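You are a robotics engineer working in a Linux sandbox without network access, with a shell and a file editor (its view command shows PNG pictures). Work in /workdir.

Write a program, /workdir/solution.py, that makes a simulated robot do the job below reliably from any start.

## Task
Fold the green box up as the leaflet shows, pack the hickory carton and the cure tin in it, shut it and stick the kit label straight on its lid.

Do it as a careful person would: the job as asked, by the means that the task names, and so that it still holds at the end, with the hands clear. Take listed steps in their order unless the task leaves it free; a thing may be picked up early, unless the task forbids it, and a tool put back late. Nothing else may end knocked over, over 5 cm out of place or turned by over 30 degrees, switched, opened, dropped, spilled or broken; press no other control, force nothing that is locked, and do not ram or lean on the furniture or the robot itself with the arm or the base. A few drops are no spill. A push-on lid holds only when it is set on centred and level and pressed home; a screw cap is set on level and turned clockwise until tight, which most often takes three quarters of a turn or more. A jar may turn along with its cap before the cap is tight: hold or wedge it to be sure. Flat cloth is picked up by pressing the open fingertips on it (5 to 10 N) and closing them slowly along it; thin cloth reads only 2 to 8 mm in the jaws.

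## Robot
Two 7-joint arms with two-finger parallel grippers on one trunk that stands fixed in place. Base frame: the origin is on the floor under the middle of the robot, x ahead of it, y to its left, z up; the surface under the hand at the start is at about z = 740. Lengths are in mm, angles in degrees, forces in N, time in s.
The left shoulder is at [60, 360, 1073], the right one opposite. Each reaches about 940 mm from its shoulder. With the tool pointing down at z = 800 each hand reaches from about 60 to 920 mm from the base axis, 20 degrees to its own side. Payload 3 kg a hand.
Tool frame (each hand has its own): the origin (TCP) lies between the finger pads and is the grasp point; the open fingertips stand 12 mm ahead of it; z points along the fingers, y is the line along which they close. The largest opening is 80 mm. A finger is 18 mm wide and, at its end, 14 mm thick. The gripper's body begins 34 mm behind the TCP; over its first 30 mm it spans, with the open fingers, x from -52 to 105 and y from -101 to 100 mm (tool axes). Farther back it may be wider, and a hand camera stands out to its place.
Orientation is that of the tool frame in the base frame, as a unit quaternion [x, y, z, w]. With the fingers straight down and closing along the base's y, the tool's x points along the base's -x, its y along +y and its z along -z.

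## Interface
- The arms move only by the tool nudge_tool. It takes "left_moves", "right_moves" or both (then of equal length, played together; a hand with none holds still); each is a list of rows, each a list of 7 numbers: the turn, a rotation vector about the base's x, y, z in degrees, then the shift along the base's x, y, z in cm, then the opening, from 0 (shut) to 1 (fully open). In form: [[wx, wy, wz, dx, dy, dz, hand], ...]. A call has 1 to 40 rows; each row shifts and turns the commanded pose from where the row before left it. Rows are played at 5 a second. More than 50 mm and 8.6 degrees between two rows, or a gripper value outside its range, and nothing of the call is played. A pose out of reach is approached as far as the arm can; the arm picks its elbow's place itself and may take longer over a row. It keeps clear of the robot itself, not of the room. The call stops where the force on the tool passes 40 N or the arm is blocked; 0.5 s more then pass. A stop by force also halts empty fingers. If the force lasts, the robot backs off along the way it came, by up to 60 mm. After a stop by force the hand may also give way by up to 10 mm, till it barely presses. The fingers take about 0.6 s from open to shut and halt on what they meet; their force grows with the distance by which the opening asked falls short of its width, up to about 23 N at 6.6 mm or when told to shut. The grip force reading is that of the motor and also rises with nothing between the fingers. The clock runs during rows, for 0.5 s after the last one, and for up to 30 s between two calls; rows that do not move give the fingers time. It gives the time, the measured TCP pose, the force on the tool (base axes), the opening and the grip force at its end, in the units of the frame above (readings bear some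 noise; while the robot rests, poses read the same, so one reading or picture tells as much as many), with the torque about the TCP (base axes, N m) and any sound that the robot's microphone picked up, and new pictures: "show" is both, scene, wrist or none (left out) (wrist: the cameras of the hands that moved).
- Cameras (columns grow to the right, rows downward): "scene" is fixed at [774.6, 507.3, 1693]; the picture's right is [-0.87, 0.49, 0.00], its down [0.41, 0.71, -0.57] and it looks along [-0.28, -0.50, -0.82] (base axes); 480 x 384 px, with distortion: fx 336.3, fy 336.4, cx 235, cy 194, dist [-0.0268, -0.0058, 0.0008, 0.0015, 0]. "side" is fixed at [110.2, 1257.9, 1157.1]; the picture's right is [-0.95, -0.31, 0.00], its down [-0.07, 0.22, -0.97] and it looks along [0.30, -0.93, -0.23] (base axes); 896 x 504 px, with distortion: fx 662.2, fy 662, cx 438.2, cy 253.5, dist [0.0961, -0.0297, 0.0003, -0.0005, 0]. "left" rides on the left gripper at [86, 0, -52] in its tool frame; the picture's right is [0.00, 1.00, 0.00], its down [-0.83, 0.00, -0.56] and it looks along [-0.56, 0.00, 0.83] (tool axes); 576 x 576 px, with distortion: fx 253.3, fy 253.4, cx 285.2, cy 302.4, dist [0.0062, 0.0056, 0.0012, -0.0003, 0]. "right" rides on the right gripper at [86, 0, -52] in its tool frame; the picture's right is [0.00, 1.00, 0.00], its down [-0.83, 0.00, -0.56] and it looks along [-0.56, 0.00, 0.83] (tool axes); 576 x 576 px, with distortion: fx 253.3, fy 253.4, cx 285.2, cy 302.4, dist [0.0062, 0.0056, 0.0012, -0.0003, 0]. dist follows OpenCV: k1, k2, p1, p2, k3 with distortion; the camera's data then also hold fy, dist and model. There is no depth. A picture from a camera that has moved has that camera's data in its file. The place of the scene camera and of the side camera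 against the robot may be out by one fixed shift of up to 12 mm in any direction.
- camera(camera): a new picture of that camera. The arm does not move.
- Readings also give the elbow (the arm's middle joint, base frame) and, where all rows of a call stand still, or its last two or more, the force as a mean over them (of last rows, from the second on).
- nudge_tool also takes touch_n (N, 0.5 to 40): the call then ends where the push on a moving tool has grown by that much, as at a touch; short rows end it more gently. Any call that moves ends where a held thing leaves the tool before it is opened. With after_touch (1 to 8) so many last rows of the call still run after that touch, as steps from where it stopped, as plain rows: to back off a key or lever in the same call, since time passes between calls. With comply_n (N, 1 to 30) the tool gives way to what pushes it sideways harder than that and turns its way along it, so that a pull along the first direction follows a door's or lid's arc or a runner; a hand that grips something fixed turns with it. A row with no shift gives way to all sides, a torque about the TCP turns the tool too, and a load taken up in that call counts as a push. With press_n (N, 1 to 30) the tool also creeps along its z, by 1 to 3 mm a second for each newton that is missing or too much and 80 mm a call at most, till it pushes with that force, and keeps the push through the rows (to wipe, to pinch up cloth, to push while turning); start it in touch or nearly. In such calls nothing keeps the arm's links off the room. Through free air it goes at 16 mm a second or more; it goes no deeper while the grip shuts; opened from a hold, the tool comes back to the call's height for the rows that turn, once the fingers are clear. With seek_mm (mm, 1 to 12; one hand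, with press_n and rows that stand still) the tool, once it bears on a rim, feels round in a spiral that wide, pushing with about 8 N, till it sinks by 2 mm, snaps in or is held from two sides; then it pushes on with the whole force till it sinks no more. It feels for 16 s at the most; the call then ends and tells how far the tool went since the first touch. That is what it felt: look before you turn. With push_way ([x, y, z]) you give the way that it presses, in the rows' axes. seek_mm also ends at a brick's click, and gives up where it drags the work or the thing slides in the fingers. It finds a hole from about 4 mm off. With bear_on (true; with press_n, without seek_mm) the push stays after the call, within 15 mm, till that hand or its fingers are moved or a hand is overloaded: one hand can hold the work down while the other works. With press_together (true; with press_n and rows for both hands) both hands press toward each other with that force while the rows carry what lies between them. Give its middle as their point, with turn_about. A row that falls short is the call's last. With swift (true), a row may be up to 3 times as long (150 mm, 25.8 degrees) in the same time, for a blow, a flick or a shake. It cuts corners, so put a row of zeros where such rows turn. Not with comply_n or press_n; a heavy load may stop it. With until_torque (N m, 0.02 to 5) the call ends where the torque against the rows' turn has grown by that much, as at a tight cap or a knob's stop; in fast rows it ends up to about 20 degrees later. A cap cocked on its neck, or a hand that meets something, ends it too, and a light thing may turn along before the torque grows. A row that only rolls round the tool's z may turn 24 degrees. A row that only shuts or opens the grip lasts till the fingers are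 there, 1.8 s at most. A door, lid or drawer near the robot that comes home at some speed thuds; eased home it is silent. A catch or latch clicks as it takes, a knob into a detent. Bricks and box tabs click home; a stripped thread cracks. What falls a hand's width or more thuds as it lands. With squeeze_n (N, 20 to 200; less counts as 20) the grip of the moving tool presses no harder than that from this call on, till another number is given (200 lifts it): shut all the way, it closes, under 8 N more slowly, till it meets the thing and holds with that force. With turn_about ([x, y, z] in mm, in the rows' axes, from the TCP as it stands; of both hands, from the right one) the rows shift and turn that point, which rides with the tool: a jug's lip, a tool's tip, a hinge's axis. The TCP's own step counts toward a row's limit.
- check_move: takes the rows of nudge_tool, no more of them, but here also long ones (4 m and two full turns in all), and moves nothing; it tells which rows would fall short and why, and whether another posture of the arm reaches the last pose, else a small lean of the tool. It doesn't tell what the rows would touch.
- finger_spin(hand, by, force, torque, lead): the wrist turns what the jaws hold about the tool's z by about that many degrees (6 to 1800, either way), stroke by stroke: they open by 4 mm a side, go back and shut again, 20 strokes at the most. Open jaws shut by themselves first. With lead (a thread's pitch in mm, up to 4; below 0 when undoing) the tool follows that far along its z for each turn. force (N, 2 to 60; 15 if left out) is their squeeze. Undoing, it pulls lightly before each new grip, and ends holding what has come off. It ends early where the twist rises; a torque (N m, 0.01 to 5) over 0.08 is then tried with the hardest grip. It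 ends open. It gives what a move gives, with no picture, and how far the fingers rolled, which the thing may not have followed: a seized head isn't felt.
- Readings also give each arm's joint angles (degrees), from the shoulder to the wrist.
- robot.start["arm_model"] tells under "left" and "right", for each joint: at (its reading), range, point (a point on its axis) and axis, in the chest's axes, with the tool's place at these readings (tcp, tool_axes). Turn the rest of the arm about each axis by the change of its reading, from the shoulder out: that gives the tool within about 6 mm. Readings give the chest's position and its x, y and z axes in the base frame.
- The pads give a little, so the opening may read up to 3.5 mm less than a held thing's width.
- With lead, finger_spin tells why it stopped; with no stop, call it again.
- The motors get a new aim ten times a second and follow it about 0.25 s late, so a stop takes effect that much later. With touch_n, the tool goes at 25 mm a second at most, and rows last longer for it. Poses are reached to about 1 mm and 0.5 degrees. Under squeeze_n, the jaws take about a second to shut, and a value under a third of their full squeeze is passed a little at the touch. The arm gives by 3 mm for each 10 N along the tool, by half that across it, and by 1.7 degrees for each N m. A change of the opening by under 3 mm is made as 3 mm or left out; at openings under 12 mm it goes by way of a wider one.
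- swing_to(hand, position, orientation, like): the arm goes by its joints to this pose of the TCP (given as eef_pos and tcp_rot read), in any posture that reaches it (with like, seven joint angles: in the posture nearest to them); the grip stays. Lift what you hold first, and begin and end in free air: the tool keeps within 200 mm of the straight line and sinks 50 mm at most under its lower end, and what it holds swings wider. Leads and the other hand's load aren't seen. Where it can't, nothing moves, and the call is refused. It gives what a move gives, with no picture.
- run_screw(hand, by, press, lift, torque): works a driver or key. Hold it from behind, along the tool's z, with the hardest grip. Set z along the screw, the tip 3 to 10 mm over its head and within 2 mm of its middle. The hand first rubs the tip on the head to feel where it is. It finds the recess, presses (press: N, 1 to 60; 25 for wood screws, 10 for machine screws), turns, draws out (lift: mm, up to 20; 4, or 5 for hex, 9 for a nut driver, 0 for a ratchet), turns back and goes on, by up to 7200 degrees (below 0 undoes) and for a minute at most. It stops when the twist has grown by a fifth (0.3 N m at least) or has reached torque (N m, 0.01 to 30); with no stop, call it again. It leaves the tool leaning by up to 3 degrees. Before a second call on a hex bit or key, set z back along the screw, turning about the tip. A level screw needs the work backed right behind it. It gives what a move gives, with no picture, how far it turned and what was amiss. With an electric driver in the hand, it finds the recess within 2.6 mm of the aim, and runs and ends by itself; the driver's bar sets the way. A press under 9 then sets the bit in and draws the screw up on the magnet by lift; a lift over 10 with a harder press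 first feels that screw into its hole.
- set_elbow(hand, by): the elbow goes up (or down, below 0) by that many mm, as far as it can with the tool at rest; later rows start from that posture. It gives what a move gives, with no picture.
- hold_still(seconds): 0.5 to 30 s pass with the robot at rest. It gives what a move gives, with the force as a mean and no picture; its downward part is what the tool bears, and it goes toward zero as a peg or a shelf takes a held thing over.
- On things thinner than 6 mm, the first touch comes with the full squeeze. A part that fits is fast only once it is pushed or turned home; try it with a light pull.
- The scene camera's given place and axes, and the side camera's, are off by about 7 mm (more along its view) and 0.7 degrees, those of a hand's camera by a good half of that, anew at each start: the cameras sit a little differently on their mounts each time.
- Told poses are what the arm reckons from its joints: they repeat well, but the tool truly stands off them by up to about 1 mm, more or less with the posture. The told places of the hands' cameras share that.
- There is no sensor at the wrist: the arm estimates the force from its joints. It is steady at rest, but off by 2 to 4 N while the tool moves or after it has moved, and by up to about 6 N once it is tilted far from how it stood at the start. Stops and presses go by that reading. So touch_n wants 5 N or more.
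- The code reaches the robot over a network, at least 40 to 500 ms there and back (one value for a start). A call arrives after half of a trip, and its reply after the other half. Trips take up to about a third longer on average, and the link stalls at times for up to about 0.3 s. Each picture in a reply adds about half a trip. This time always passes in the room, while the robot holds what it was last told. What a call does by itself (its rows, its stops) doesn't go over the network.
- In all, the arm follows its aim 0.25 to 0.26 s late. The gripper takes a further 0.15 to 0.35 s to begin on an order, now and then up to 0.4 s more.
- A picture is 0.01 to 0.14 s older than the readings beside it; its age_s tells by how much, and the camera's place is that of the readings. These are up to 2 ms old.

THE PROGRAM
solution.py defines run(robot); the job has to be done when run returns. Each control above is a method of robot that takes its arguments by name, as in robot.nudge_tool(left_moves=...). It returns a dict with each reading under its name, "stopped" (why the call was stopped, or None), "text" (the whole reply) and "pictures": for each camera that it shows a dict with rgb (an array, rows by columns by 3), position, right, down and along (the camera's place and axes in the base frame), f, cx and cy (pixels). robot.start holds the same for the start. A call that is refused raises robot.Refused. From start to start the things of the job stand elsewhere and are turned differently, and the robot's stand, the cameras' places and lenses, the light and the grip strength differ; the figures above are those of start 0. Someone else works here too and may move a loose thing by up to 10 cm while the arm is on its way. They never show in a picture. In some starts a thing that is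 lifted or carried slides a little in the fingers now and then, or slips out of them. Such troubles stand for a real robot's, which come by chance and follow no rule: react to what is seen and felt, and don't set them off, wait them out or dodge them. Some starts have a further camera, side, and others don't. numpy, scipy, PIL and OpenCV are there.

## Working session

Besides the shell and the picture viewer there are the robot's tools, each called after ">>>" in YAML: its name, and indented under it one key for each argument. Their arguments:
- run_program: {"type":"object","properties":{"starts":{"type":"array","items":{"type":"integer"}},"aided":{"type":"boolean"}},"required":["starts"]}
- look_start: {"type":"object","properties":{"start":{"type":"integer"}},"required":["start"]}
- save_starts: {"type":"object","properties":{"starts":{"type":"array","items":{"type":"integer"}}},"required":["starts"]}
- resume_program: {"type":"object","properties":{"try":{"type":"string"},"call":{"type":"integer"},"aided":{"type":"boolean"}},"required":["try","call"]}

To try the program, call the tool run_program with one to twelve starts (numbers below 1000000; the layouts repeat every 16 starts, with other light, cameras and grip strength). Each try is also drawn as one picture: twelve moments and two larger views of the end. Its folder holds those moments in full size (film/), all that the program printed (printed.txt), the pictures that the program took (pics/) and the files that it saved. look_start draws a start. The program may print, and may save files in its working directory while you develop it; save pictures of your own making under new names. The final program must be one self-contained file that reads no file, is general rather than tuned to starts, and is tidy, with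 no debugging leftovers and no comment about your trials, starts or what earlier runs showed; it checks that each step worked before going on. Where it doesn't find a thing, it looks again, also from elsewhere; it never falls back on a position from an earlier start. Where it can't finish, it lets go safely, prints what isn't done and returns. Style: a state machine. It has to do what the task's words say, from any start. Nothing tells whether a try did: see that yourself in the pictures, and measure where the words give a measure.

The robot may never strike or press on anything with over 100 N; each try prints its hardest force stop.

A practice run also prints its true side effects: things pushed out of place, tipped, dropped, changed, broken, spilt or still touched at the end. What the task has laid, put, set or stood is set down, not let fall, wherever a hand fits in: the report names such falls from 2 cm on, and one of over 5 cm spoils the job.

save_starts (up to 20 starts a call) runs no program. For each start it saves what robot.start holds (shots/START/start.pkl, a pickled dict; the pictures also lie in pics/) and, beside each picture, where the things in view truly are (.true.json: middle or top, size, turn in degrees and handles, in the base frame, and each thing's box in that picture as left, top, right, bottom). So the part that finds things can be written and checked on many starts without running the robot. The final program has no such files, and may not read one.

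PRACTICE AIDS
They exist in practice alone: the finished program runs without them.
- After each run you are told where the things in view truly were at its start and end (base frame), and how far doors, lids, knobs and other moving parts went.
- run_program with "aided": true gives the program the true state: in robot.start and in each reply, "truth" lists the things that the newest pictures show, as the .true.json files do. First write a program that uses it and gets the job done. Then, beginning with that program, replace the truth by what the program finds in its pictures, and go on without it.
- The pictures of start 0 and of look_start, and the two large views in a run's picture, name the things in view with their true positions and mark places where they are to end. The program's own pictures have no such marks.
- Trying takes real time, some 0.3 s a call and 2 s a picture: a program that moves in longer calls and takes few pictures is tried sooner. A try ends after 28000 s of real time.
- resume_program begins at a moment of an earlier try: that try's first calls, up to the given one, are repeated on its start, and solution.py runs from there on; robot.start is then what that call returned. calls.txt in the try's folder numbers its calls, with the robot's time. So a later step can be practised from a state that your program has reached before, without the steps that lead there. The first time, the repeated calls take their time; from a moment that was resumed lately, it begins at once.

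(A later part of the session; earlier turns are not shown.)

```bash
cd /workdir; for s in 176 180 190; do echo "== $s"; grep -E "^(TROUBLE|Not done|FIT|Traceback|letting)|Error" runs/127_start$s/log.txt | cut -c1-200 | head -14; done; tail -22 runs/127_start190/log.txt | sed -E 's/ J\[[^]]*\]\[[^]]*\]//' | cut -c1-200
```

```text
== 176
FIT find_label 1.00 [392.7 -381.6 -61.3 76.5]
TROUBLE raise_front the front wall does not come up
FIT label_on_lid 0.13 [502.1 -2.1 -70.4 68.0]
TROUBLE stick_label out of reach
letting go: out of reach
FIT label_on_lid 0.10 [502.6 -2.1 -70.1 68.0]
TROUBLE stick_label out of reach
letting go: out of reach
FIT label_on_lid 0.12 [502.8 -1.4 -71.0 68.0]
TROUBLE stick_label out of reach
letting go: out of reach
FIT label_on_lid 0.09 [503.4 -0.3 -71.7 68.0]
TROUBLE stick_label out of reach
letting go: out of reach
== 180
FIT find_label 0.00 [796.0 -768.0 -135.0 75.0]
FIT find_label 1.00 [552.7 -360.0 51.8 76.1]
FIT label_on_lid 0.04 [499.7 31.8 -90.1 68.0]
FIT face_label 1.00 [552.5 -361.3 52.1 76.1]
TROUBLE stick_label the right hand has met something
TROUBLE stick_label out of reach
TROUBLE stick_label out of reach
TROUBLE stick_label out of reach
TROUBLE stick_label out of reach
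TROUBLE stick_label out of reach
TROUBLE stick_label out of reach
Not done: could not stick the label on the lid, so the steps after it were left out too.
== 190
FIT find_label 1.00 [566.8 -252.8 -58.6 76.4]
Not done: could not slide the blank to where it is folded, so the steps after it were left out too.
  #54 swing_to (array([16, 10, 8, 118, 0, 50, -81]), array([32, -3, -12, 118, 21, 60, -81]))
  #55 place_blank:1725 t=156 | l[487.1 312.4 149.4] F[0 -0 -0] g0.0 | r[645.3 -77.2 150.4] F[-1 -0 1] g0.0 ##  box[564 119] y-93
  #56 place_blank:1728 t=158 | l[488.3 314.0 14.1] F[-1 1 -0] g0.0 | r[646.0 -76.7 13.3] F[-1 0 0] g0.0 ##  box[564 119] y-93
  #57 place_blank:1729 t=160 | l[493.1 306.7 1.1] F[1 0 1] g0.0 | r[639.6 -70.4 1.4] F[1 -0 -0] g0.0 ##  box[564 119] y-93
  #58 place_blank:1730 t=161 | l[475.1 303.7 0.9] F[1 -1 -0] g0.0 | r[636.4 -66.7 1.4] F[2 -2 -1] g0.0 ##  box[563 119] y-92
  #59 place_blank:1732 t=163 | l[469.2 309.6 150.2] F[0 1 -1] g0.0 | r[641.9 -72.2 150.1] F[-0 -0 -0] g0.0 ##  box[563 119] y-92
STATE place_blank #59 t=163
  #60 snap:1595 t=167 | l[-249.0 20.1 359.6] F[-1 0 -0] g79.9 | r[249.4 20.2 360.5] F[0 -1 -2] g79.9 ##  box[1 10] y-2
LOOK #60 q=0.99 [564 119 268] cpu0.3 err[0.6 0.5 -0.3]
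  #61 swing_to (array([-9, 10, 8, 120, 0, 50, -105]), array([6, -6, -14, 120, 19, 69, -105]))
  #62 swing_to (array([16, 10, 8, 118, 0, 50, -81]), array([33, -3, -14, 118, 21, 59, -81]))
  #63 place_blank:1725 t=173 | l[486.6 313.3 149.6] F[0 0 -1] g0.0 | r[645.4 -76.3 149.4] F[0 -0 -1] g0.0 ##  box[563 119] y-92
  #64 place_blank:1728 t=174 | l[486.9 313.2 13.8] F[0 0 -1] g0.0 | r[645.8 -77.1 13.7] F[0 1 0] g0.0 ##  box[563 119] y-92
  #65 place_blank:1729 t=177 | l[492.1 306.6 1.5] F[-0 0 -0] g0.0 | r[639.6 -69.8 1.5] F[-0 -1 0] g0.0 ##  box[563 119] y-92
  #66 place_blank:1730 t=178 | l[475.3 303.9 1.6] F[1 1 0] g0.0 | r[636.7 -66.0 1.5] F[1 -2 -0] g0.0 ##  box[562 120] y-92
  #67 place_blank:1732 t=180 | l[469.5 308.5 150.9] F[0 -0 -1] g0.0 | r[642.0 -71.9 150.2] F[-0 1 0] g0.0 ##  box[562 120] y-92
Not done: could not slide the blank to where it is folded, so the steps after it were left out too.
  #68 let_go:1585 t=183 | l[471.3 307.5 299.3] F[1 0 -1] g36.0 ##  box[562 120] y-92
  #69 let_go:1585 t=187 | r[639.0 -71.3 300.4] F[-0 -1 -2] g36.0 ##  box[562 120] y-92
  #70 swing_to (array([19, 10, 8, 97, 0, 50, -7]), array([26, 18, 1, 97, -0, 65, -3]))
RESULT kit label[374 17 75] y34 t0; cure tin[-329 139 10] y-88 t0; hickory carton[-482 128 10] y-36 t0; F=0 B=-0 lid=-0 tk=0 LO=0 LT=0 LI=0 Lfe=0 Lbe=0 Lw=-0 RO=0 RT=0 RI=0 Rfe=-0 Rbe=0 Rw=0 [814.0, 8
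FINISHED #70 t=188
```

```bash
cd /workdir && for s in 177 178 179; do echo "== $s"; grep -E "^(STATE roll|TROUBLE|Not done|Traceback|letting)|Error" runs/127_start$s/log.txt | sed -E 's/ \(the readings are from after.*measured one//' | cut -c1-130 | head -8; done; grep RESULT runs/127_start18[1-58]/log.txt | cut -c14-200
```

```text
== 177
TROUBLE clear_table stopped in row 2 (left hand): the held thing left the tool; the commanded pose is now the measured one
STATE roll_right #158 t=405
STATE roll_right #184 t=470
TROUBLE roll_right stopped in row 5 (right hand): the force on the tool passed its limit at 51 N
letting go: out of reach
letting go: out of reach
STATE roll_right #198 t=510
TROUBLE roll_right stopped in row 6 (right hand): the force on the tool passed its limit at 45 N
== 178
TROUBLE raise_back out of reach
STATE roll_right #169 t=410
TROUBLE roll_right stopped in row 5 (right hand): the force on the tool passed its limit at 57 N
letting go: out of reach
STATE roll_right #183 t=449
TROUBLE roll_right stopped in row 5 (right hand): the force on the tool passed its limit at 50 N
letting go: out of reach
STATE roll_right #199 t=491
== 179
TROUBLE raise_back out of reach
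STATE roll_right #169 t=414
STATE roll_right #194 t=471
TROUBLE roll_right stopped in row 5 (right hand): the force on the tool passed its limit at 42 N
letting go: out of reach
letting go: out of reach
STATE roll_right #209 t=511
STATE roll_right #235 t=572
t181/log.txt:RESULT kit label[21 -1 66] y0 t2; cure tin[-42 4 13] y-89 t0; hickory carton[43 4 13] y-89 t0; [804.0, 808.0]
t182/log.txt:RESULT kit label[18 1 66] y0 t2; cure tin[-42 1 13] y-88 t0; hickory carton[42 5 13] y-89 t0; [804.0, 808.0]
t183/log.txt:RESULT kit label[20 1 66] y0 t2; cure tin[-40 2 13] y-89 t0; hickory carton[42 3 13] y88 t0; LT=86 [804.0, 808.0]
t184/log.txt:RESULT kit label[20 -0 66] y-1 t2; cure tin[-41 2 13] y-90 t0; hickory carton[42 2 13] y-89 t0; [804.0, 808.0]
t185/log.txt:RESULT kit label[20 0 66] y-1 t2; cure tin[-40 1 13] y-89 t0; hickory carton[42 4 13] y-90 t0; RT=83 RI=96 [804.0, 808.0]
t188/log.txt:RESULT kit label[20 0 66] y0 t2; cure tin[-42 1 13] y-89 t0; hickory carton[42 2 13] y-90 t0; RT=80 RI=99 [804.0, 808.0]
```

```bash
cd /workdir && wc -l src/*.py && cat src/a_core.py
```

```text
  265 src/a_core.py
  215 src/b_model.py
  436 src/c_vision.py
  168 src/d_plan.py
  449 src/e_folds.py
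  492 src/f_job.py
 2025 total
"""Fold a roll-end mailer box, pack it, shut it and label it with two arms.

Lengths are in mm and angles in degrees. Heights count from the table top. The box frame has its
origin in the middle of the floor, u to the right, v toward the lid and z up.
"""
import re
from collections import Counter, namedtuple
from itertools import product

import cv2
import numpy as np
from scipy import ndimage
from scipy.spatial.transform import Rotation

TABLE_Z = 740.0
LEFT, RIGHT = -1, 1
SIDES = (LEFT, RIGHT)
HAND = {LEFT: "left", RIGHT: "right"}
SHOULDER = {side: np.array([60.0, -360.0 * side]) for side in SIDES}
X, Y, Z = np.eye(3)


class Trouble(Exception):
    """A step did not go as planned; it may be tried again."""


# ---------------------------------------------------------------- geometry

def vec(*values):
    return np.array(values, float)


def sin(angle):
    return np.sin(np.radians(angle))


def cos(angle):
    return np.cos(np.radians(angle))


def wrap(angle, period=360):
    return (angle + period / 2) % period - period / 2


def unit(v):
    return v / np.maximum(np.linalg.norm(v, axis=-1, keepdims=True), 1e-9)


def rot(axis, angle):
    return Rotation.from_rotvec(axis * angle, degrees=True)


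def placed(pose, points):
    """Points of the frame pose = (x, y, yaw) in table coordinates."""
    return rot(Z, pose[2]).apply(points) + vec(pose[0], pose[1], 0)


def local(pose, points):
    """Table points in the frame pose = (x, y, yaw)."""
    return rot(Z, -pose[2]).apply(points - vec(pose[0], pose[1], 0))


def upright(heading):
    """Fingers straight down, the hand camera standing out toward heading (0 is +x or +u)."""
    return rot(Z, heading) * rot(X, 180)


TABLE = vec(0, 0, 0)
OUTWARD = upright(0)       # right hand: camera away from the box, jaws along v
FORWARD = upright(-90)     # camera before the box, jaws along u

# A waypoint: the middle of the fingertips, the tool's turn and the jaw gap. None keeps the last.
Way = namedtuple("Way", "tip turn gap", defaults=(None, None, None))
STILL = Way()


def way(tip, turn, gap=None, spot=(0, 0, 0)):
    """The waypoint that puts spot (tool axes, from the middle of the fingertips) at tip."""
    return Way(vec(*tip) - turn.apply(spot), turn, gap)


def jaws(gap):
    return Way(gap=gap)


def moved(w, *shift):
    return w._replace(tip=w.tip + vec(*shift))


def drawn_back(w, distance):
    return w._replace(tip=w.tip - w.turn.apply(Z) * distance)


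def swung(w, pivot, axis, angle):
    turn = rot(axis, angle)
    return Way(pivot + turn.apply(w.tip - pivot), turn * w.turn, w.gap)


def straightened(turn):
    """The nearest turn with the fingers straight down."""
    axis = turn.apply(Z)
    return rot(unit(np.cross(axis, -Z)), np.degrees(np.arccos(np.clip(-axis[2], -1, 1)))) * turn


def cornered(turn, toward):
    """Tilts the tool slightly, so that only the fingertips' corner on that side can touch the table."""
    x, y, _ = np.sign(turn.inv().apply(toward))
    return turn * rot(vec(y, -x, 0), 1.8)


def mirrored(side, w):
    """Waypoints are written for the right side of the box; this gives them for either side."""
    if side == RIGHT or w.tip is None:
        return w
    turn = np.diag([-1, 1, 1]) @ w.turn.as_matrix() @ np.diag([1, -1, 1])
    return Way(w.tip * vec(-1, 1, 1), Rotation.from_matrix(turn), w.gap)


# ---------------------------------------------------------------- arms

class Arms:
    """Both arms, moved through waypoints that are given in self.frame."""

    TIP = 12.0  # the fingertips stand this far ahead of the tool's origin
    UPPER_ARM_ROLL = 8.0

    def __init__(self, robot):
        self.robot = robot
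        self.reading = robot.start
        self.frame = TABLE
        self.asked_gap = {side: min(80.0, self.gap(side)) for side in SIDES}
        self.aim = dict.fromkeys(SIDES)
        self.bearing = {}  # the force with which a resting hand keeps pressing down
        self.jolts = Counter()
        self.clicks = 0

    def gap(self, side):
        return self.reading[HAND[side] + "_finger_gap"]

    def pinches(self, side):
        return self.asked_gap[side] == 0 and self.gap(side) > 0.8

    def force(self, side):
        return rot(Z, -self.frame[2]).apply(self.reading[HAND[side] + "_force"])

    def on_table(self, side):
        turn = Rotation.from_quat(self.reading[HAND[side] + "_tcp_rot"])
        tip = vec(*self.reading[HAND[side] + "_eef_pos"]) + turn.apply(Z) * self.TIP - Z * TABLE_Z
        return Way(tip, turn, self.gap(side))

    def at(self, side):
        """Where the hand is, as a waypoint."""
        tip, turn, _ = self.on_table(side)
        return Way(local(self.frame, tip), rot(Z, -self.frame[2]) * turn)

    def _keys(self, side, path, length, loaded):
        """Where the hand starts, then the path at a given length, in table coordinates and with nothing left out."""
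        start = self.aim[side] if loaded and self.aim[side] else self.on_table(side)
        keys = [start._replace(gap=self.asked_gap[side])]
        for w in path + path[-1:] * (length - len(path)):
            old = keys[-1]
            keys.append(Way(old.tip if w.tip is None else placed(self.frame, w.tip),
                            old.turn if w.turn is None else rot(Z, self.frame[2]) * w.turn,
                            old.gap if w.gap is None else float(np.clip(w.gap, 0, 80))))
        return keys

    def _rows(self, keys, step, angle):
        """The rows for each hand, and for each row the number of the key that it leads to."""
        rows, targets = {side: [] for side in keys}, []
        for index in range(1, min(map(len, keys.values()))):
            legs, count = {}, 1
            for side in keys:
                old, new = keys[side][index - 1:index + 1]
                shift = new.tip - old.tip - (new.turn.apply(Z) - old.turn.apply(Z)) * self.TIP
                twist = (new.turn * old.turn.inv()).as_rotvec(degrees=True)
                legs[side] = np.r_[twist, shift / 10]
                count = max(count, int(np.ceil(max(np.linalg.norm(shift) / step, np.linalg.norm(twist) / angle))))
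            for side, leg in legs.items():
                rows[side] += [[*map(float, leg / count), keys[side][index].gap / 80]] * count
            targets += [index] * count
        return rows, targets

    def _play(self, keys, step, angle, options):
        """Gives why the move was stopped, or None, and the number of the key that it was making for."""
        rows, targets = self._rows(keys, step, angle)
        for first in range(0, len(targets), 40):
            part = {HAND[side] + "_moves": rows[side][first:first + 40] for side in keys}
            extra = {k: v for k, v in options.items() if k != "show" or first + 40 >= len(targets)}
            try:
                self.reading = self.robot.nudge_tool(**part, **extra)
            except self.robot.Refused as refusal:
                raise Trouble(f"move refused: {refusal}") from refusal
            for side in keys:
                self.asked_gap[side] = 80 * part[HAND[side] + "_moves"][-1][6]
            self.clicks += self.reading["text"].count("click")
            if stopped := self.reading["stopped"]:
                row = re.search(r"row (\d+)", stopped)
                return stopped, targets[min(first + (int(row[1]) if row else 40), len(targets)) - 1]
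            if "out of reach" in self.reading["text"]:
                return "out of reach", targets[-1]
        return None, targets[-1]

    def both(self, paths, step=30, angle=7, loaded=False, giving=False, **options):
        """Play {side: waypoints} together. Gives True where the move ended at an asked touch.

        A loaded hand goes on from its last aim, not from where the load has pushed it. What is
        giving may collapse in the jaws, which ends the move early but is no trouble. After one
        jolt, as when a fingertip catches on the table, the rest of the move is played a little higher.
        """
        length = max(map(len, paths.values()))
        keys = {side: self._keys(side, path, length, loaded) for side, path in paths.items()}
        for side in paths:
            self.aim[side] = None
            self.bearing.pop(side, None)
        stopped, target = self._play(keys, step, angle, options)
        if stopped and "passed its limit" in stopped and "other arm" not in stopped:
            rise = {side: 0.5 * (HAND[side] in stopped) for side in keys}
            self.jolts.update(side for side in keys if rise[side])
            for side, force in list(self.bearing.items()):
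                self.press(side, force, rows=6, bear_on=True)
            keys = {side: [self.on_table(side)] + [moved(w, 0, 0, rise[side]) for w in keys[side][target:]]
                    for side in keys}
            stopped, _ = self._play(keys, step, angle, options)
        if stopped == "out of reach":
            if max(np.linalg.norm(self.on_table(side).tip - keys[side][-1].tip) for side in keys) < 12:
                return False
        elif stopped and ("as much as was asked" in stopped or giving and "left the tool" in stopped):
            return True
        if stopped:
            self.bearing.clear()
            raise Trouble(stopped)
        if options.get("bear_on"):
            self.bearing.update(dict.fromkeys(paths, options["press_n"]))
        elif "press_n" not in options:
            self.aim.update({side: keys[side][-1] for side in keys})
        return False

    def one(self, side, path, **options):
        return self.both({side: path}, **options)

    def sided(self, side, path, **options):
        """Play a path that is written for the right hand with either hand, mirrored."""
        return self.one(side, [mirrored(side, w) for w in path], **options)

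    def ease_in(self, side, path):
        """Go slowly where nothing should be in the way."""
        if self.one(side, path, step=5, touch_n=10):
            raise Trouble(f"the {HAND[side]} hand has met something")

    def press(self, side, force, rows=4, path=(), **options):
        self.one(side, [*path] + [STILL] * rows, press_n=force, push_way=[0, 0, -1], **options)

    def unwind(self, side, slack=20):
        """In free air: where the upper arm or the wrist has left its usual posture, bring it back."""
        hand = HAND[side]
        angles, (x, y, z) = self.reading[hand + "_joint angles"], self.reading[hand + "_eef_pos"]
        if abs(angles[2] - self.UPPER_ARM_ROLL) > slack or abs(angles[4]) > 100 or angles[5] < 0:
            bearing = side * np.degrees(np.arctan2(y - SHOULDER[side][1], x - SHOULDER[side][0]))
            like = [bearing - self.UPPER_ARM_ROLL, 10, self.UPPER_ARM_ROLL, angles[3], 0, 50, angles[6]]
            try:
                self.reading = self.robot.swing_to(hand=hand, position=[x, y, z], like=list(map(float, like)),
                                                   orientation=self.reading[hand + "_tcp_rot"])
            except self.robot.Refused:
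                return
            self.aim[side] = None
```

```bash
cd /workdir && cat src/e_folds.py
```

```text
# ---------------------------------------------------------------- moves on the box, in its own frame

FRONT_CREASE = vec(0, -HALF_V, CARD / 2)
BACK_CREASE = vec(0, HALF_V, CARD / 2)
LID_CREASE = BACK_CREASE + Z * WALL_HEIGHT
ROLL_V = -28.0  # where a side wall is rolled, clear of the upright lid
FLOOR_HOLDER = rot(X, -40) * FORWARD


def lean(angle, toward=0):
    """Tips the top of the tool toward a heading."""
    return rot(rot(Z, toward).apply(Y), angle)


def ray(angle):
    """The direction at an angle over the table, from +v toward -v."""
    return vec(0, cos(angle), sin(angle))


def hold_down(arms, side, spot, turn, force):
    """Pin the card to the table with the open fingertips."""
    arms.one(side, [way((*spot, 14), turn, 80)], step=45)
    if not arms.one(side, [way((*spot, -5), turn, 80)], step=2, touch_n=5):
        raise Trouble("no card under the fingers")
    arms.press(side, force, rows=5, bear_on=True)


def pin_floor(arms, v):
    """The left hand pins the floor: the nearer to the front wall, the less that wall levers it up."""
    hold_down(arms, LEFT, (-40, v), FLOOR_HOLDER, 25)


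def pinch(arms, side, thickest=8):
    arms.one(side, [jaws(0)] * 2)
    if not 0.8 < arms.gap(side) < thickest:
        raise Trouble(f"the {HAND[side]} hand has {arms.gap(side):.1f} mm in its jaws")


def unpinch(arms, side, *shifts):
    """Open the jaws, draw the hand back and then shift it, with u counted toward its own side."""
    clear = drawn_back(arms.at(side), 45)
    arms.one(side, [jaws(45)] * 3 + [clear] + [moved(clear, side * u, v, z) for u, v, z in shifts])


def leave_front_wall(arms, side):
    unpinch(arms, side, (0, -35, 15), (150, -35, 45))


def leave_tuck(arms, side):
    unpinch(arms, side, (200, 0, 40))


def pinch_front_wall(arms, side, angle, u=60, tilt=10):
    """Take the front wall from above and stand it upright. Gives the grip."""
    grip = way((u, -HALF_V, 42), lean(tilt) * OUTWARD, 56)
    wall = -HALF_V - 42 * cos(angle) / 2
    arms.sided(side, [way((200, -100, 240), grip.turn, 56), way((u + 15, -100, 140), grip.turn),
                      way((u, wall - 2, 82), grip.turn)], step=35)
    arms.ease_in(side, [mirrored(side, way((u, wall, 42), grip.turn))])
    arms.sided(side, [grip])
    pinch(arms, side)
    return mirrored(side, grip._replace(gap=0))


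def carry_box(arms, side, grip, pose):
    """Slide the pinched box to a pose, which becomes the frame."""
    arms.one(side, [moved(grip, 0, 0, 4)], step=4)
    arms.frame = pose
    arms.one(side, [moved(grip, 0, 0, 4)], step=15, angle=4)
    arms.one(side, [grip], step=2)


def prise_front_wall(arms, angle):
    """Push a corner of the fingers against the edge of the low wall and lift the wall by friction.

    Gives the v of the wall's crease, for the blank slides a little.
    """
    turn, toe, u, crease = lean(10) * cornered(rot(Z, 20) * FORWARD, Y), vec(-9, -14, 0), 15, -HALF_V

    def on_edge(wall, radius):
        spot = vec(u, crease, table - 5 * (angle > 0)) + radius * ray(180 - wall)
        return way((*spot[:2], max(spot[2], table)), turn, spot=toe)

    def toe_now():
        return arms.at(RIGHT).tip + turn.apply(toe)

    arms.one(RIGHT, [way((u, -35, z), turn, 0, toe) for z in (70, 8.5)], step=45)
    arms.one(RIGHT, [way((u, -35, 3.5), turn, spot=toe)], step=4)
    arms.press(RIGHT, 6)
    table = toe_now()[2] - CARD - 0.4
    arms.one(RIGHT, [way((u, v, 12 + 90 * sin(angle)), turn, spot=toe) for v in (-35, -140)])
    pin_floor(arms, 8)
    for _ in range(3):
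        radius = WALL_HEIGHT - 5
        arms.one(RIGHT, [on_edge(angle, radius + 14), STILL], step=5)
        idle = arms.force(RIGHT)[1]
        for _ in range(6):
            arms.one(RIGHT, [on_edge(angle, radius), STILL], step=4, loaded=True)
            push = idle - arms.force(RIGHT)[1]
            if push > 7:
                break
            radius -= max(1.5, 0.7 * (8 - push))
        shift = toe_now()[1] + WALL_HEIGHT * cos(angle) - crease
        crease, radius = crease + shift, radius + shift
        arms.one(RIGHT, [on_edge(wall, radius) for wall in (1, 2, 3, 4, 5.5, 7, *range(9, 46, 3)) if wall > angle],
                 step=4, loaded=True)
        if idle - arms.force(RIGHT)[1] > 3.5:
            arms.one(RIGHT, [on_edge(wall, radius) for wall in range(49, 66, 4)] + [on_edge(55, 85)], step=6, loaded=True)
            return crease
        arms.one(RIGHT, [way((u, crease - 80, z), turn, spot=toe) for z in (45, 12)], step=15)
    raise Trouble("the front wall does not come up")


def fold_front_wall(arms, angle):
    """The left hand pins the floor; the right one bends the front wall far past upright."""
    def behind(wall, off=0):
        edge = vec(55, crease, CARD / 2) + (WALL_HEIGHT + off) * ray(180 - wall) + CARD / 2 * ray(270 - wall)
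        turn = rot(X, np.interp(wall, (70, 130), (20, 28))) * FORWARD
        return way(edge - 10.5 * ray(180 - max(wall, 70)), turn, 0, (-9, 0, 0))

    crease = -HALF_V
    arms.both({LEFT: [way((-130, 60, 240), FORWARD, 80), way((-70, 65, 110), FLOOR_HOLDER)],
               RIGHT: [way((150, -60, 240), FORWARD, 0), way((30, -90, 110), rot(Z, 20) * FORWARD)]}, step=45)
    if angle < 16:
        crease = prise_front_wall(arms, angle * (angle > 5))
    else:
        pin_floor(arms, 8)
    arms.one(RIGHT, [behind(45, 35), behind(13, 25)], step=15)
    arms.one(RIGHT, [behind(wall) for wall in (*range(17, 102, 6), 89, 77, 65, 53, 41)], step=7, loaded=True)
    arms.one(LEFT, [moved(arms.at(LEFT), 0, 0, 10)])
    pin_floor(arms, 32)
    arms.one(RIGHT, [behind(wall) for wall in range(47, 133, 6)], step=7, loaded=True)
    for wall in (145, 151, 156, 160, 163, 166, 169, 172, 175):
        arms.one(RIGHT, [behind(wall), STILL], step=10, loaded=True)
        if np.linalg.norm(arms.force(RIGHT)) > 19:
            break
    arms.one(RIGHT, [behind(wall) for wall in range(130, 69, -12)] + [behind(70, 65)], step=15)
    arms.one(LEFT, [way((-60, 50, 110), FLOOR_HOLDER), way((-150, 40, 200), FORWARD)], step=40)


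def crease_back_wall(arms, grip):
    """The left hand pins the lid; the right one lifts the floor by the front wall, about the back crease."""
    def lifted(angle):
        return swung(swung(grip, FRONT_CREASE, X, min(0.75 * angle, 44)), BACK_CREASE, X, -angle)

    holder = lean(17, 180) * upright(180)
    arms.one(LEFT, [way((-70, 215, 110), holder, 80)], step=40)
    hold_down(arms, LEFT, (-70, 215), holder, 21)
    arms.one(RIGHT, [lifted(angle) for angle in np.linspace(0, 77, 19)[1:]], step=14, loaded=True)
    arms.one(RIGHT, [lifted(angle) for angle in range(72, 39, -6)], step=20, loaded=True)
    arms.one(LEFT, [way((-75, 215, 40), holder), way((-220, 210, 170), holder)], step=40)
    arms.one(RIGHT, [lifted(angle) for angle in range(36, -1, -6)], step=20, loaded=True)
    leave_front_wall(arms, RIGHT)


def fold_back_wall(arms, slope, u):
    """The right hand pins a side flap; the left one draws the lid over by its far edge, at u."""
    def behind(angle):
        turn = rot(X, np.interp(angle, (45, 80), (10, 0))) * FORWARD
        overlap = np.interp(angle, (35, 90), (34, 24))
        spot = vec(u, HALF_V, 0) + 252 * ray(angle) - overlap * (Z if angle < 90 else ray(angle))
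        return way(spot, turn, 0, (9, 0, 0))

    holder = lean(12) * OUTWARD
    start = moved(behind(slope), 0, 25, 0)
    arms.both({LEFT: [way((-150, 120, 330), FORWARD, 0), moved(start, 0, -10, 75)],
               RIGHT: [way((229, 0, 130), holder, 80)]}, step=45)
    hold_down(arms, RIGHT, (229, 0), holder, 20)
    arms.one(LEFT, [start, behind(slope)], step=20)
    arms.one(LEFT, [behind(angle) for angle in np.linspace(slope, 156, 24)[1:]], step=28, loaded=True)
    arms.one(LEFT, [behind(angle) for angle in range(145, 49, -8)] + [moved(behind(49), 0, 0, 110)], step=36)
    arms.one(RIGHT, [way((230, 0, 120), holder)], step=40)


def fold_back_ear(arms, side, wall):
    """One finger goes behind the ear and takes it in, past its place."""
    def behind(ear, off=0):
        tilt = wall if off else np.interp(ear, (0, 90, 150), (min(wall + 14, 90), wall, 39))
        spot = BACK_CREASE + WALL_U * X + rot(X, tilt).apply(42 * Y + rot(Y, -ear).apply((50, 0, -10 - off)))
        leaning = lean(np.interp(ear, (50, 110), (35, 24)), np.interp(ear, (30, 95), (0, -30)))
        return way(spot, leaning * upright(np.interp(ear, (5, 95), (0, -90))), 70, (0, -42, 0))

    start = behind(0, 14)
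    arms.sided(side, [moved(start, 45, 0, 130), moved(start, 45, 0, 20), start], step=35)
    arms.sided(side, [behind(ear) for ear in range(10, 161, 10)], step=15, angle=8.5, loaded=True)
    arms.sided(side, [behind(ear) for ear in range(135, 78, -14)] + [moved(behind(80), 25, -15, 60)], step=20)


def fold_front_ear(arms, side):
    def before(ear, off=0):
        normal = rot(Z, ear).apply(-Y)
        spot = vec(WALL_U, -HALF_V, 42) + rot(Z, ear).apply(46 * X)
        return way(spot + normal * (CARD / 2 + finger_extent(FORWARD, normal) + off), lean(12) * FORWARD, 0)

    start = before(-40, 8)
    arms.sided(side, [moved(start, 20, 0, 75), moved(start, 0, 0, 45), start], step=35)
    arms.sided(side, [before(ear) for ear in range(-30, 161, 10)], step=15, loaded=True)
    arms.sided(side, [before(ear) for ear in range(144, 79, -16)] + [moved(before(80), 30, 0, 80)], step=25)


def raise_side_flap(arms, side, grip, wall_is_loose):
    """The other hand tips the box by the front wall, so that a finger gets under the flap and creases it."""
    def under(u, v, z, tilt=40):
        return way((u, v, z), lean(tilt) * FORWARD, 80, (0, -40, 0))

    def swing(angle):
        return under(HALF_U + 118 * cos(angle), np.interp(angle, (20, 70), (-35, -5)), CARD / 2 + 118 * sin(angle),
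                     np.interp(angle, (20, 90), (40, 15)))

    arms.sided(side, [under(275, -35, 130), under(275, -35, 14)], step=35)
    tipped = swung(swung(grip, FRONT_CREASE, X, 24 * wall_is_loose), HALF_V * Y, X, -24)
    arms.one(-side, [tipped], step=15)
    arms.sided(side, [under(226, -35, 14)], step=15)
    arms.one(-side, [grip], step=10)
    arms.press(-side, 10, bear_on=True)
    arms.sided(side, [swing(angle) for angle in range(14, 95, 8)], step=20, loaded=True)
    arms.sided(side, [swing(angle) for angle in range(85, 39, -9)] + [moved(swing(40), 30, 0, 70)], step=25)


def astride_wall(u, z, tilt, gap):
    """The jaws astride a side wall, the outer finger's inner face at u."""
    return way((u, ROLL_V, z), lean(tilt) * FORWARD, gap, (0, -gap / 2, 0))


def behind_flap(u, z):
    """The back of the inner finger at (u, z)."""
    return way((u, ROLL_V, z), lean(14) * FORWARD, 42, (0, 35, 0))


def over_wall(angle):
    """Behind the inner wall where it stands at an angle over the side wall's top."""
    radius = np.interp(angle, (20, 80), (42, 48))
    return behind_flap(104 - radius * cos(angle), 68 + radius * sin(angle))


def curl_side_flap(arms, side, slope):
    """Push the sloping flap up with the back of a finger, and begin to roll its end over the ears."""
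    def up(angle):
        radius = np.interp(angle, (30, 70), (123, 114))
        return behind_flap(HALF_U + radius * cos(angle), CARD / 2 + radius * sin(angle))

    start = up(min(slope, 38) - 8)
    arms.sided(side, [behind_flap(255, 170), behind_flap(255, start.tip[2] + 8), moved(start, 14, 0, 0)], step=35)
    arms.sided(side, [up(angle) for angle in np.linspace(min(slope, 38) - 8, 90, 10)], step=16, loaded=True)
    arms.sided(side, [over_wall(angle) for angle in (80, 70, 60, 50, 40)], step=10, loaded=True)


def gather_side_flap(arms, side):
    """Draw a flap that is curled already, but has sprung open, back over the ears."""
    arms.sided(side, [behind_flap(245, 170), behind_flap(125, 130), behind_flap(125, 90)], step=35)
    arms.sided(side, [behind_flap(118, 68), behind_flap(90, 66), behind_flap(66, 66)], step=8, loaded=True)


def seat_side_wall(arms, side):
    """Close the jaws on the curled flap and press it down. Gives True where its tabs are home."""
    def play(*keys):
        arms.sided(side, [w for key in keys for w in (astride_wall(*key), STILL)], step=6, loaded=True, giving=True)

    arms.sided(side, [over_wall(20), over_wall(12), astride_wall(112, 45, 10, 42), astride_wall(112, 34, 0, 42)],
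               step=7, loaded=True)
    clicks = arms.clicks
    for outer in (110, 111.5, 108.5, 110):
        # Leaning inward, the inner finger lifts the wall, so that its tabs ride over the floor.
        play((113, 30, -8, 32), (113, 30, -10, 24), (113, 30, -10, 19), (112, 30, -8, 14))
        play((outer + 1, 30, -4, 10), (outer, 28, 0, 10))
        if arms.gap(side) < 11:
            arms.press(side, 22, rows=8, giving=True)
            play((outer + 2, arms.at(side).tip[2] + 5, 0, 14))
            arms.press(side, 16, rows=6, giving=True)
            if arms.clicks > clicks or 19 < arms.at(side).tip[2] < 22.4:
                return True
    return False


def leave_side_wall(arms, side):
    arms.one(side, [moved(arms.at(side), 0, 0, 10)] + [jaws(28)] * 2, giving=True)
    arms.sided(side, [astride_wall(119, 100, 0, 28), way((220, -40, 170), FORWARD)])


def on_tuck(back, slope, tuck, gap, u=0):
    """Astride the tuck flap, for given angles of the back wall, the lid over the table and the tuck."""
    spot = BACK_CREASE + u * X + WALL_HEIGHT * ray(back) + LID_LENGTH * ray(slope) + 34 * ray(slope + tuck)
    return way(spot, rot(X, max(slope + tuck, 72) - 90) * OUTWARD, gap)


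def hold_by_tuck(arms, side, box, back, slope, u=0):
    """Pinch the tuck, bring the back wall and the lid to the given angles and lean on them."""
    now, goal = vec(box["back"], box.lid_slope, box["tuck"]), vec(back, slope, 0)
    start = on_tuck(*now, 64, u)
    above = drawn_back(start, 50)
    arms.sided(side, [way((220, 40, 310), OUTWARD, 64), way((u + 40, above.tip[1] - 20, 290), above.turn), above, start],
               step=35)
    pinch(arms, side)
    steps = int(np.abs(goal - now).max() / 5) + 2
    arms.sided(side, [on_tuck(*angles, 0, u) for angles in np.linspace(now, goal, steps)[1:]], step=15)
    arms.press(side, 7, bear_on=True)


def fold_wing(arms, side, slope):
    """Hook the wing, take it round to the lid's inner face and squeeze it flat there."""
    tilt = rot(X, slope - 90)

    def hooked(wing):
        radius, finger = (46, 49) if wing < 90 else (np.interp(wing, (90, 120), (32, 44)), 35)
        spot = LID_CREASE + LID_U * X + tilt.apply(rot(Z, -wing).apply((radius, CARD / 2, 76)))
        return way(spot, tilt * lean(np.interp(wing, (60, 120), (55, 74))) * OUTWARD, 70, (0, finger, 0))

    def astride(u, gap):
        return way(LID_CREASE + LID_U * X + tilt.apply((u, -2, 76)), hooked(128).turn, gap)

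    start, clear = hooked(-14), way((260, 40, 280), OUTWARD)
    arms.sided(side, [clear, moved(start, 70, 0, 50), moved(start, 40, 0, 0), start], step=35, angle=8.5)
    arms.sided(side, [hooked(wing) for wing in (0, 15, 30, 45, 60, 75, 89, 100, 114, 128)], step=12, loaded=True)
    for gap in (40, 22, 11):
        arms.sided(side, [astride(-27, gap), STILL, STILL], step=12, loaded=True)
    arms.sided(side, [astride(-27, 60), STILL, STILL, astride(20, 60), astride(80, 60)], step=12)
    arms.sided(side, [clear], step=35, angle=8.5)


def fold_tuck(arms, side, u):
    """With the tuck in the jaws, lay the lid back under it until the crease is bent past square."""
    arms.sided(side, [on_tuck(90, 88 - 66 * t, 106 * t, 0, u) for t in np.linspace(0, 1, 21)[1:]], step=20, loaded=True)
    arms.sided(side, [on_tuck(90, 22 + 43 * t, 106 - 56 * min(1, 1.3 * t), 0, u) for t in np.linspace(0, 1, 9)[1:]],
               step=20, loaded=True)


def shut_lid(arms, slope, tuck):
    """The left hand bends the tuck under and steers it in behind the front wall; the right one backs the box."""
    def driving(lid, flap, tilt, gap=None):
        corner, turn = LID_CREASE + LID_LENGTH * ray(lid), rot(X, tilt) * OUTWARD
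        outer = corner + CARD / 2 * ray(lid + flap - 90)
        if gap is None:
            normal = ray(lid - 90)
            gap = (corner + CARD / 2 * normal - outer - 35 * ray(lid + flap)) @ normal / (ray(tilt) @ normal)
        extra = 14 if lid + flap < 179 + tilt else 0
        return way(outer + (35 + extra) * ray(lid + flap), turn, gap, (0, gap / 2 + extra, 0))

    def drive(old, new, steps):
        keys = np.linspace(old, new, steps + 1)[1:]
        keys[:, 0] = np.maximum(keys[:, 0], slope)
        arms.sided(LEFT, [driving(*key) for key in keys], step=8, loaded=True, giving=True)

    def on_lid(lid, gap, tilt):
        spot = LID_CREASE + 86 * ray(lid) + CARD / 2 * ray(lid - 90)
        return way(spot, rot(X, tilt) * OUTWARD, gap, (0, -gap / 2, 0))

    backstop = rot(Y, 22) * rot(X, -32) * upright(90)
    start = driving(slope, tuck - 15, 0, 70)
    arms.one(RIGHT, [way((330, 60, 200), upright(45), 80)], step=35)
    arms.sided(LEFT, [way((200, 20, 320), OUTWARD, 70), moved(start, 0, 0, 45), start], step=35)
    drive((slope, tuck - 15, 0, 70), (slope, tuck, 0, 70), 2)
    drive((slope, tuck, 0, 70), (88, tuck + 10, 0, 70), 5)
    drive((88, tuck + 10, 0, 70), (100, 78, 0, 70), 5)
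    drive((100, 80, 0, 70), (122, 88, 12, 70), 5)
    arms.one(RIGHT, [way(spot, backstop) for spot in ((180, 105, 140), (100, 105, 70), (40, 100, 41), (40, 75, 41))])
    drive((122, 88, 12, 70), (130, 95, 15, 56), 4)
    drive((130, 95, 15), (140, 115, 20), 5)
    drive((140, 115, 20), (149, 115, 25), 3)
    drive((149, 115, 25), (157, 115, 28), 3)
    drive((157, 115, 28), (164, 110, 28), 3)
    arms.sided(LEFT, [on_lid(*key) for key in np.linspace((165, 52, 28), (167, 70, 24), 5)], step=8, loaded=True)
    arms.sided(LEFT, [on_lid(171, 70, 20), on_lid(175, 70, 16), on_lid(179, 70, 12)], step=6, loaded=True)
    arms.one(RIGHT, [way((40, 100, 45), backstop), way((180, 105, 140), backstop), way((260, 60, 220), upright(45))])
    arms.press(LEFT, 12, rows=8)
    arms.sided(LEFT, [way((0, -75, 120), OUTWARD), way((60, -75, 200), OUTWARD)], step=20)


# ---------------------------------------------------------------- moves with the other things

ITEM_GRIP = lean(-8) * OUTWARD
LABEL_SPOT = vec(19, 0, WALL_HEIGHT + CARD)  # where the leaflet shows it, in the box frame
LABEL_SLOPE = rot(X, -58)                    # of the label as it hangs from the tilted jaws
PRESSER = rot(X, -29) * upright(90)


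def draw_item_in(arms, lie):
    """On the table: press on an item that lies too far out to be gripped, and slide it toward the left shoulder."""
    inward = SHOULDER[LEFT] - lie.pose[:2]
    heading = np.degrees(np.arctan2(inward[1], inward[0]))
    top = way((*lie.pose[:2] + 10 * unit(inward), lie.size[2]), lean(20, heading) * upright(heading), 20)
    arms.one(LEFT, [drawn_in(LEFT, moved(top, 0, 0, 120), 740), moved(top, 0, 0, 25)])
    if arms.one(LEFT, [moved(top, 0, 0, -5)], step=3, touch_n=6):
        arms.press(LEFT, 8, rows=0, path=[drawn_in(LEFT, arms.at(LEFT), 715)], step=8)
    arms.one(LEFT, [drawn_in(LEFT, moved(arms.at(LEFT), 0, 0, 80), 760)])


def peel_label(arms, side):
    """In the label's frame: hook its free end up with the top of a finger pad, pinch it and peel it off."""
    def astride(v, z, gap=80):
        return way((0, v, z), rot(X, np.interp(z, (55, 70), (18, 13))) * OUTWARD, gap, (0, gap / 2, 0))

    arms.sided(side, [astride(-68, 130), astride(-68, 90)])
    arms.ease_in(side, [mirrored(side, astride(*spot)) for spot in ((-68, 70), (-66, 55), (-46, 55))])
    arc = (-46, 63), (-44, 69.5), (-40, 76.5), (-34.5, 82.5), (-28, 87)
    arms.sided(side, [astride(*spot) for spot in arc], step=3, loaded=True)
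    arms.sided(side, [astride(-28, 87, gap) for gap in (*range(72, -1, -8), 0)])
    arms.sided(side, [astride(-24, 104, 0)], step=4)
    arms.sided(side, [astride(-12, 140, 0)], step=6)
    arms.sided(side, [astride(0, 180, 0), way((-30, 0, 205), OUTWARD)], step=10)


def press_on_lid(arms, side, v, turn, gap, stay=False):
    """Press the label on the lid with the fingertips."""
    u = LABEL_SPOT[0]
    arms.one(side, [way((u, v, 85), turn, gap), STILL, way((u, v, 73), turn)], step=25)
    if not arms.one(side, [way((u, v, 56), turn)], step=3, touch_n=6):
        raise Trouble("no lid under the fingers")
    arms.press(side, 10, bear_on=stay)
    if not stay:
        arms.one(side, [way((u, v, 85), turn)], step=15)


def offer_label(arms, side):
    """Bring the label over the lid, sloping down toward its back edge."""
    level, u = upright(90 - 90 * side), LABEL_SPOT[0]
    arms.one(side, [way((u, 0, 260), level)], step=20)
    arms.unwind(side)
    arms.sided(side, [way((side * u, 0, z), rot(X, 45) * OUTWARD) for z in (200, 170)], step=20)


def lay_label(arms, side, held):
    """Set the label's far edge on the lid, have the other hand press it there and slide out from under it.

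    held is the label's pose in its own plane, from the fingertips.
    """
    level, turn = upright(90 - 90 * side), rot(ray(45), -held[2]) * arms.at(side).turn
    aside, along, _ = local(held, vec(0, 0, 0))
    edge, free_length = LABEL_SPOT + vec(aside, LABEL_LENGTH / 2, 0), LABEL_LENGTH / 2 - along

    def lowered(angle, short=0):
        return way(edge + (free_length - short) * ray(180 - angle), turn, 0)

    arms.one(-side, [way((LABEL_SPOT[0], 90, 125), PRESSER)])
    arms.one(side, [moved(lowered(52, -2), 0, 0, 20), lowered(52, -2)], step=6)
    arms.one(side, [lowered(45), lowered(38), lowered(30, 0.5), lowered(22, 1), lowered(17, 2), lowered(12, 3)], step=4)
    press_on_lid(arms, -side, 42, PRESSER, 0, stay=True)
    arms.one(side, [jaws(20)] * 3)
    arms.one(side, [way((edge[0], -75, 88), turn)], step=3)
    arms.one(side, [way((edge[0], -82, 105), rot(X, 35) * level), way((side * 160, -62, 115), level),
                    way((side * 280, 0, 240), level)])
    arms.one(-side, [moved(arms.at(-side), 0, 0, 20)])


def smooth_label(arms, side):
    arms.one(side, [way((LABEL_SPOT[0], 45, 130), upright(90))])
    for v, gap in ((45, 40), (22, 20), (0, 40), (-22, 20), (-45, 40)):
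        press_on_lid(arms, side, v, upright(90), gap)
```

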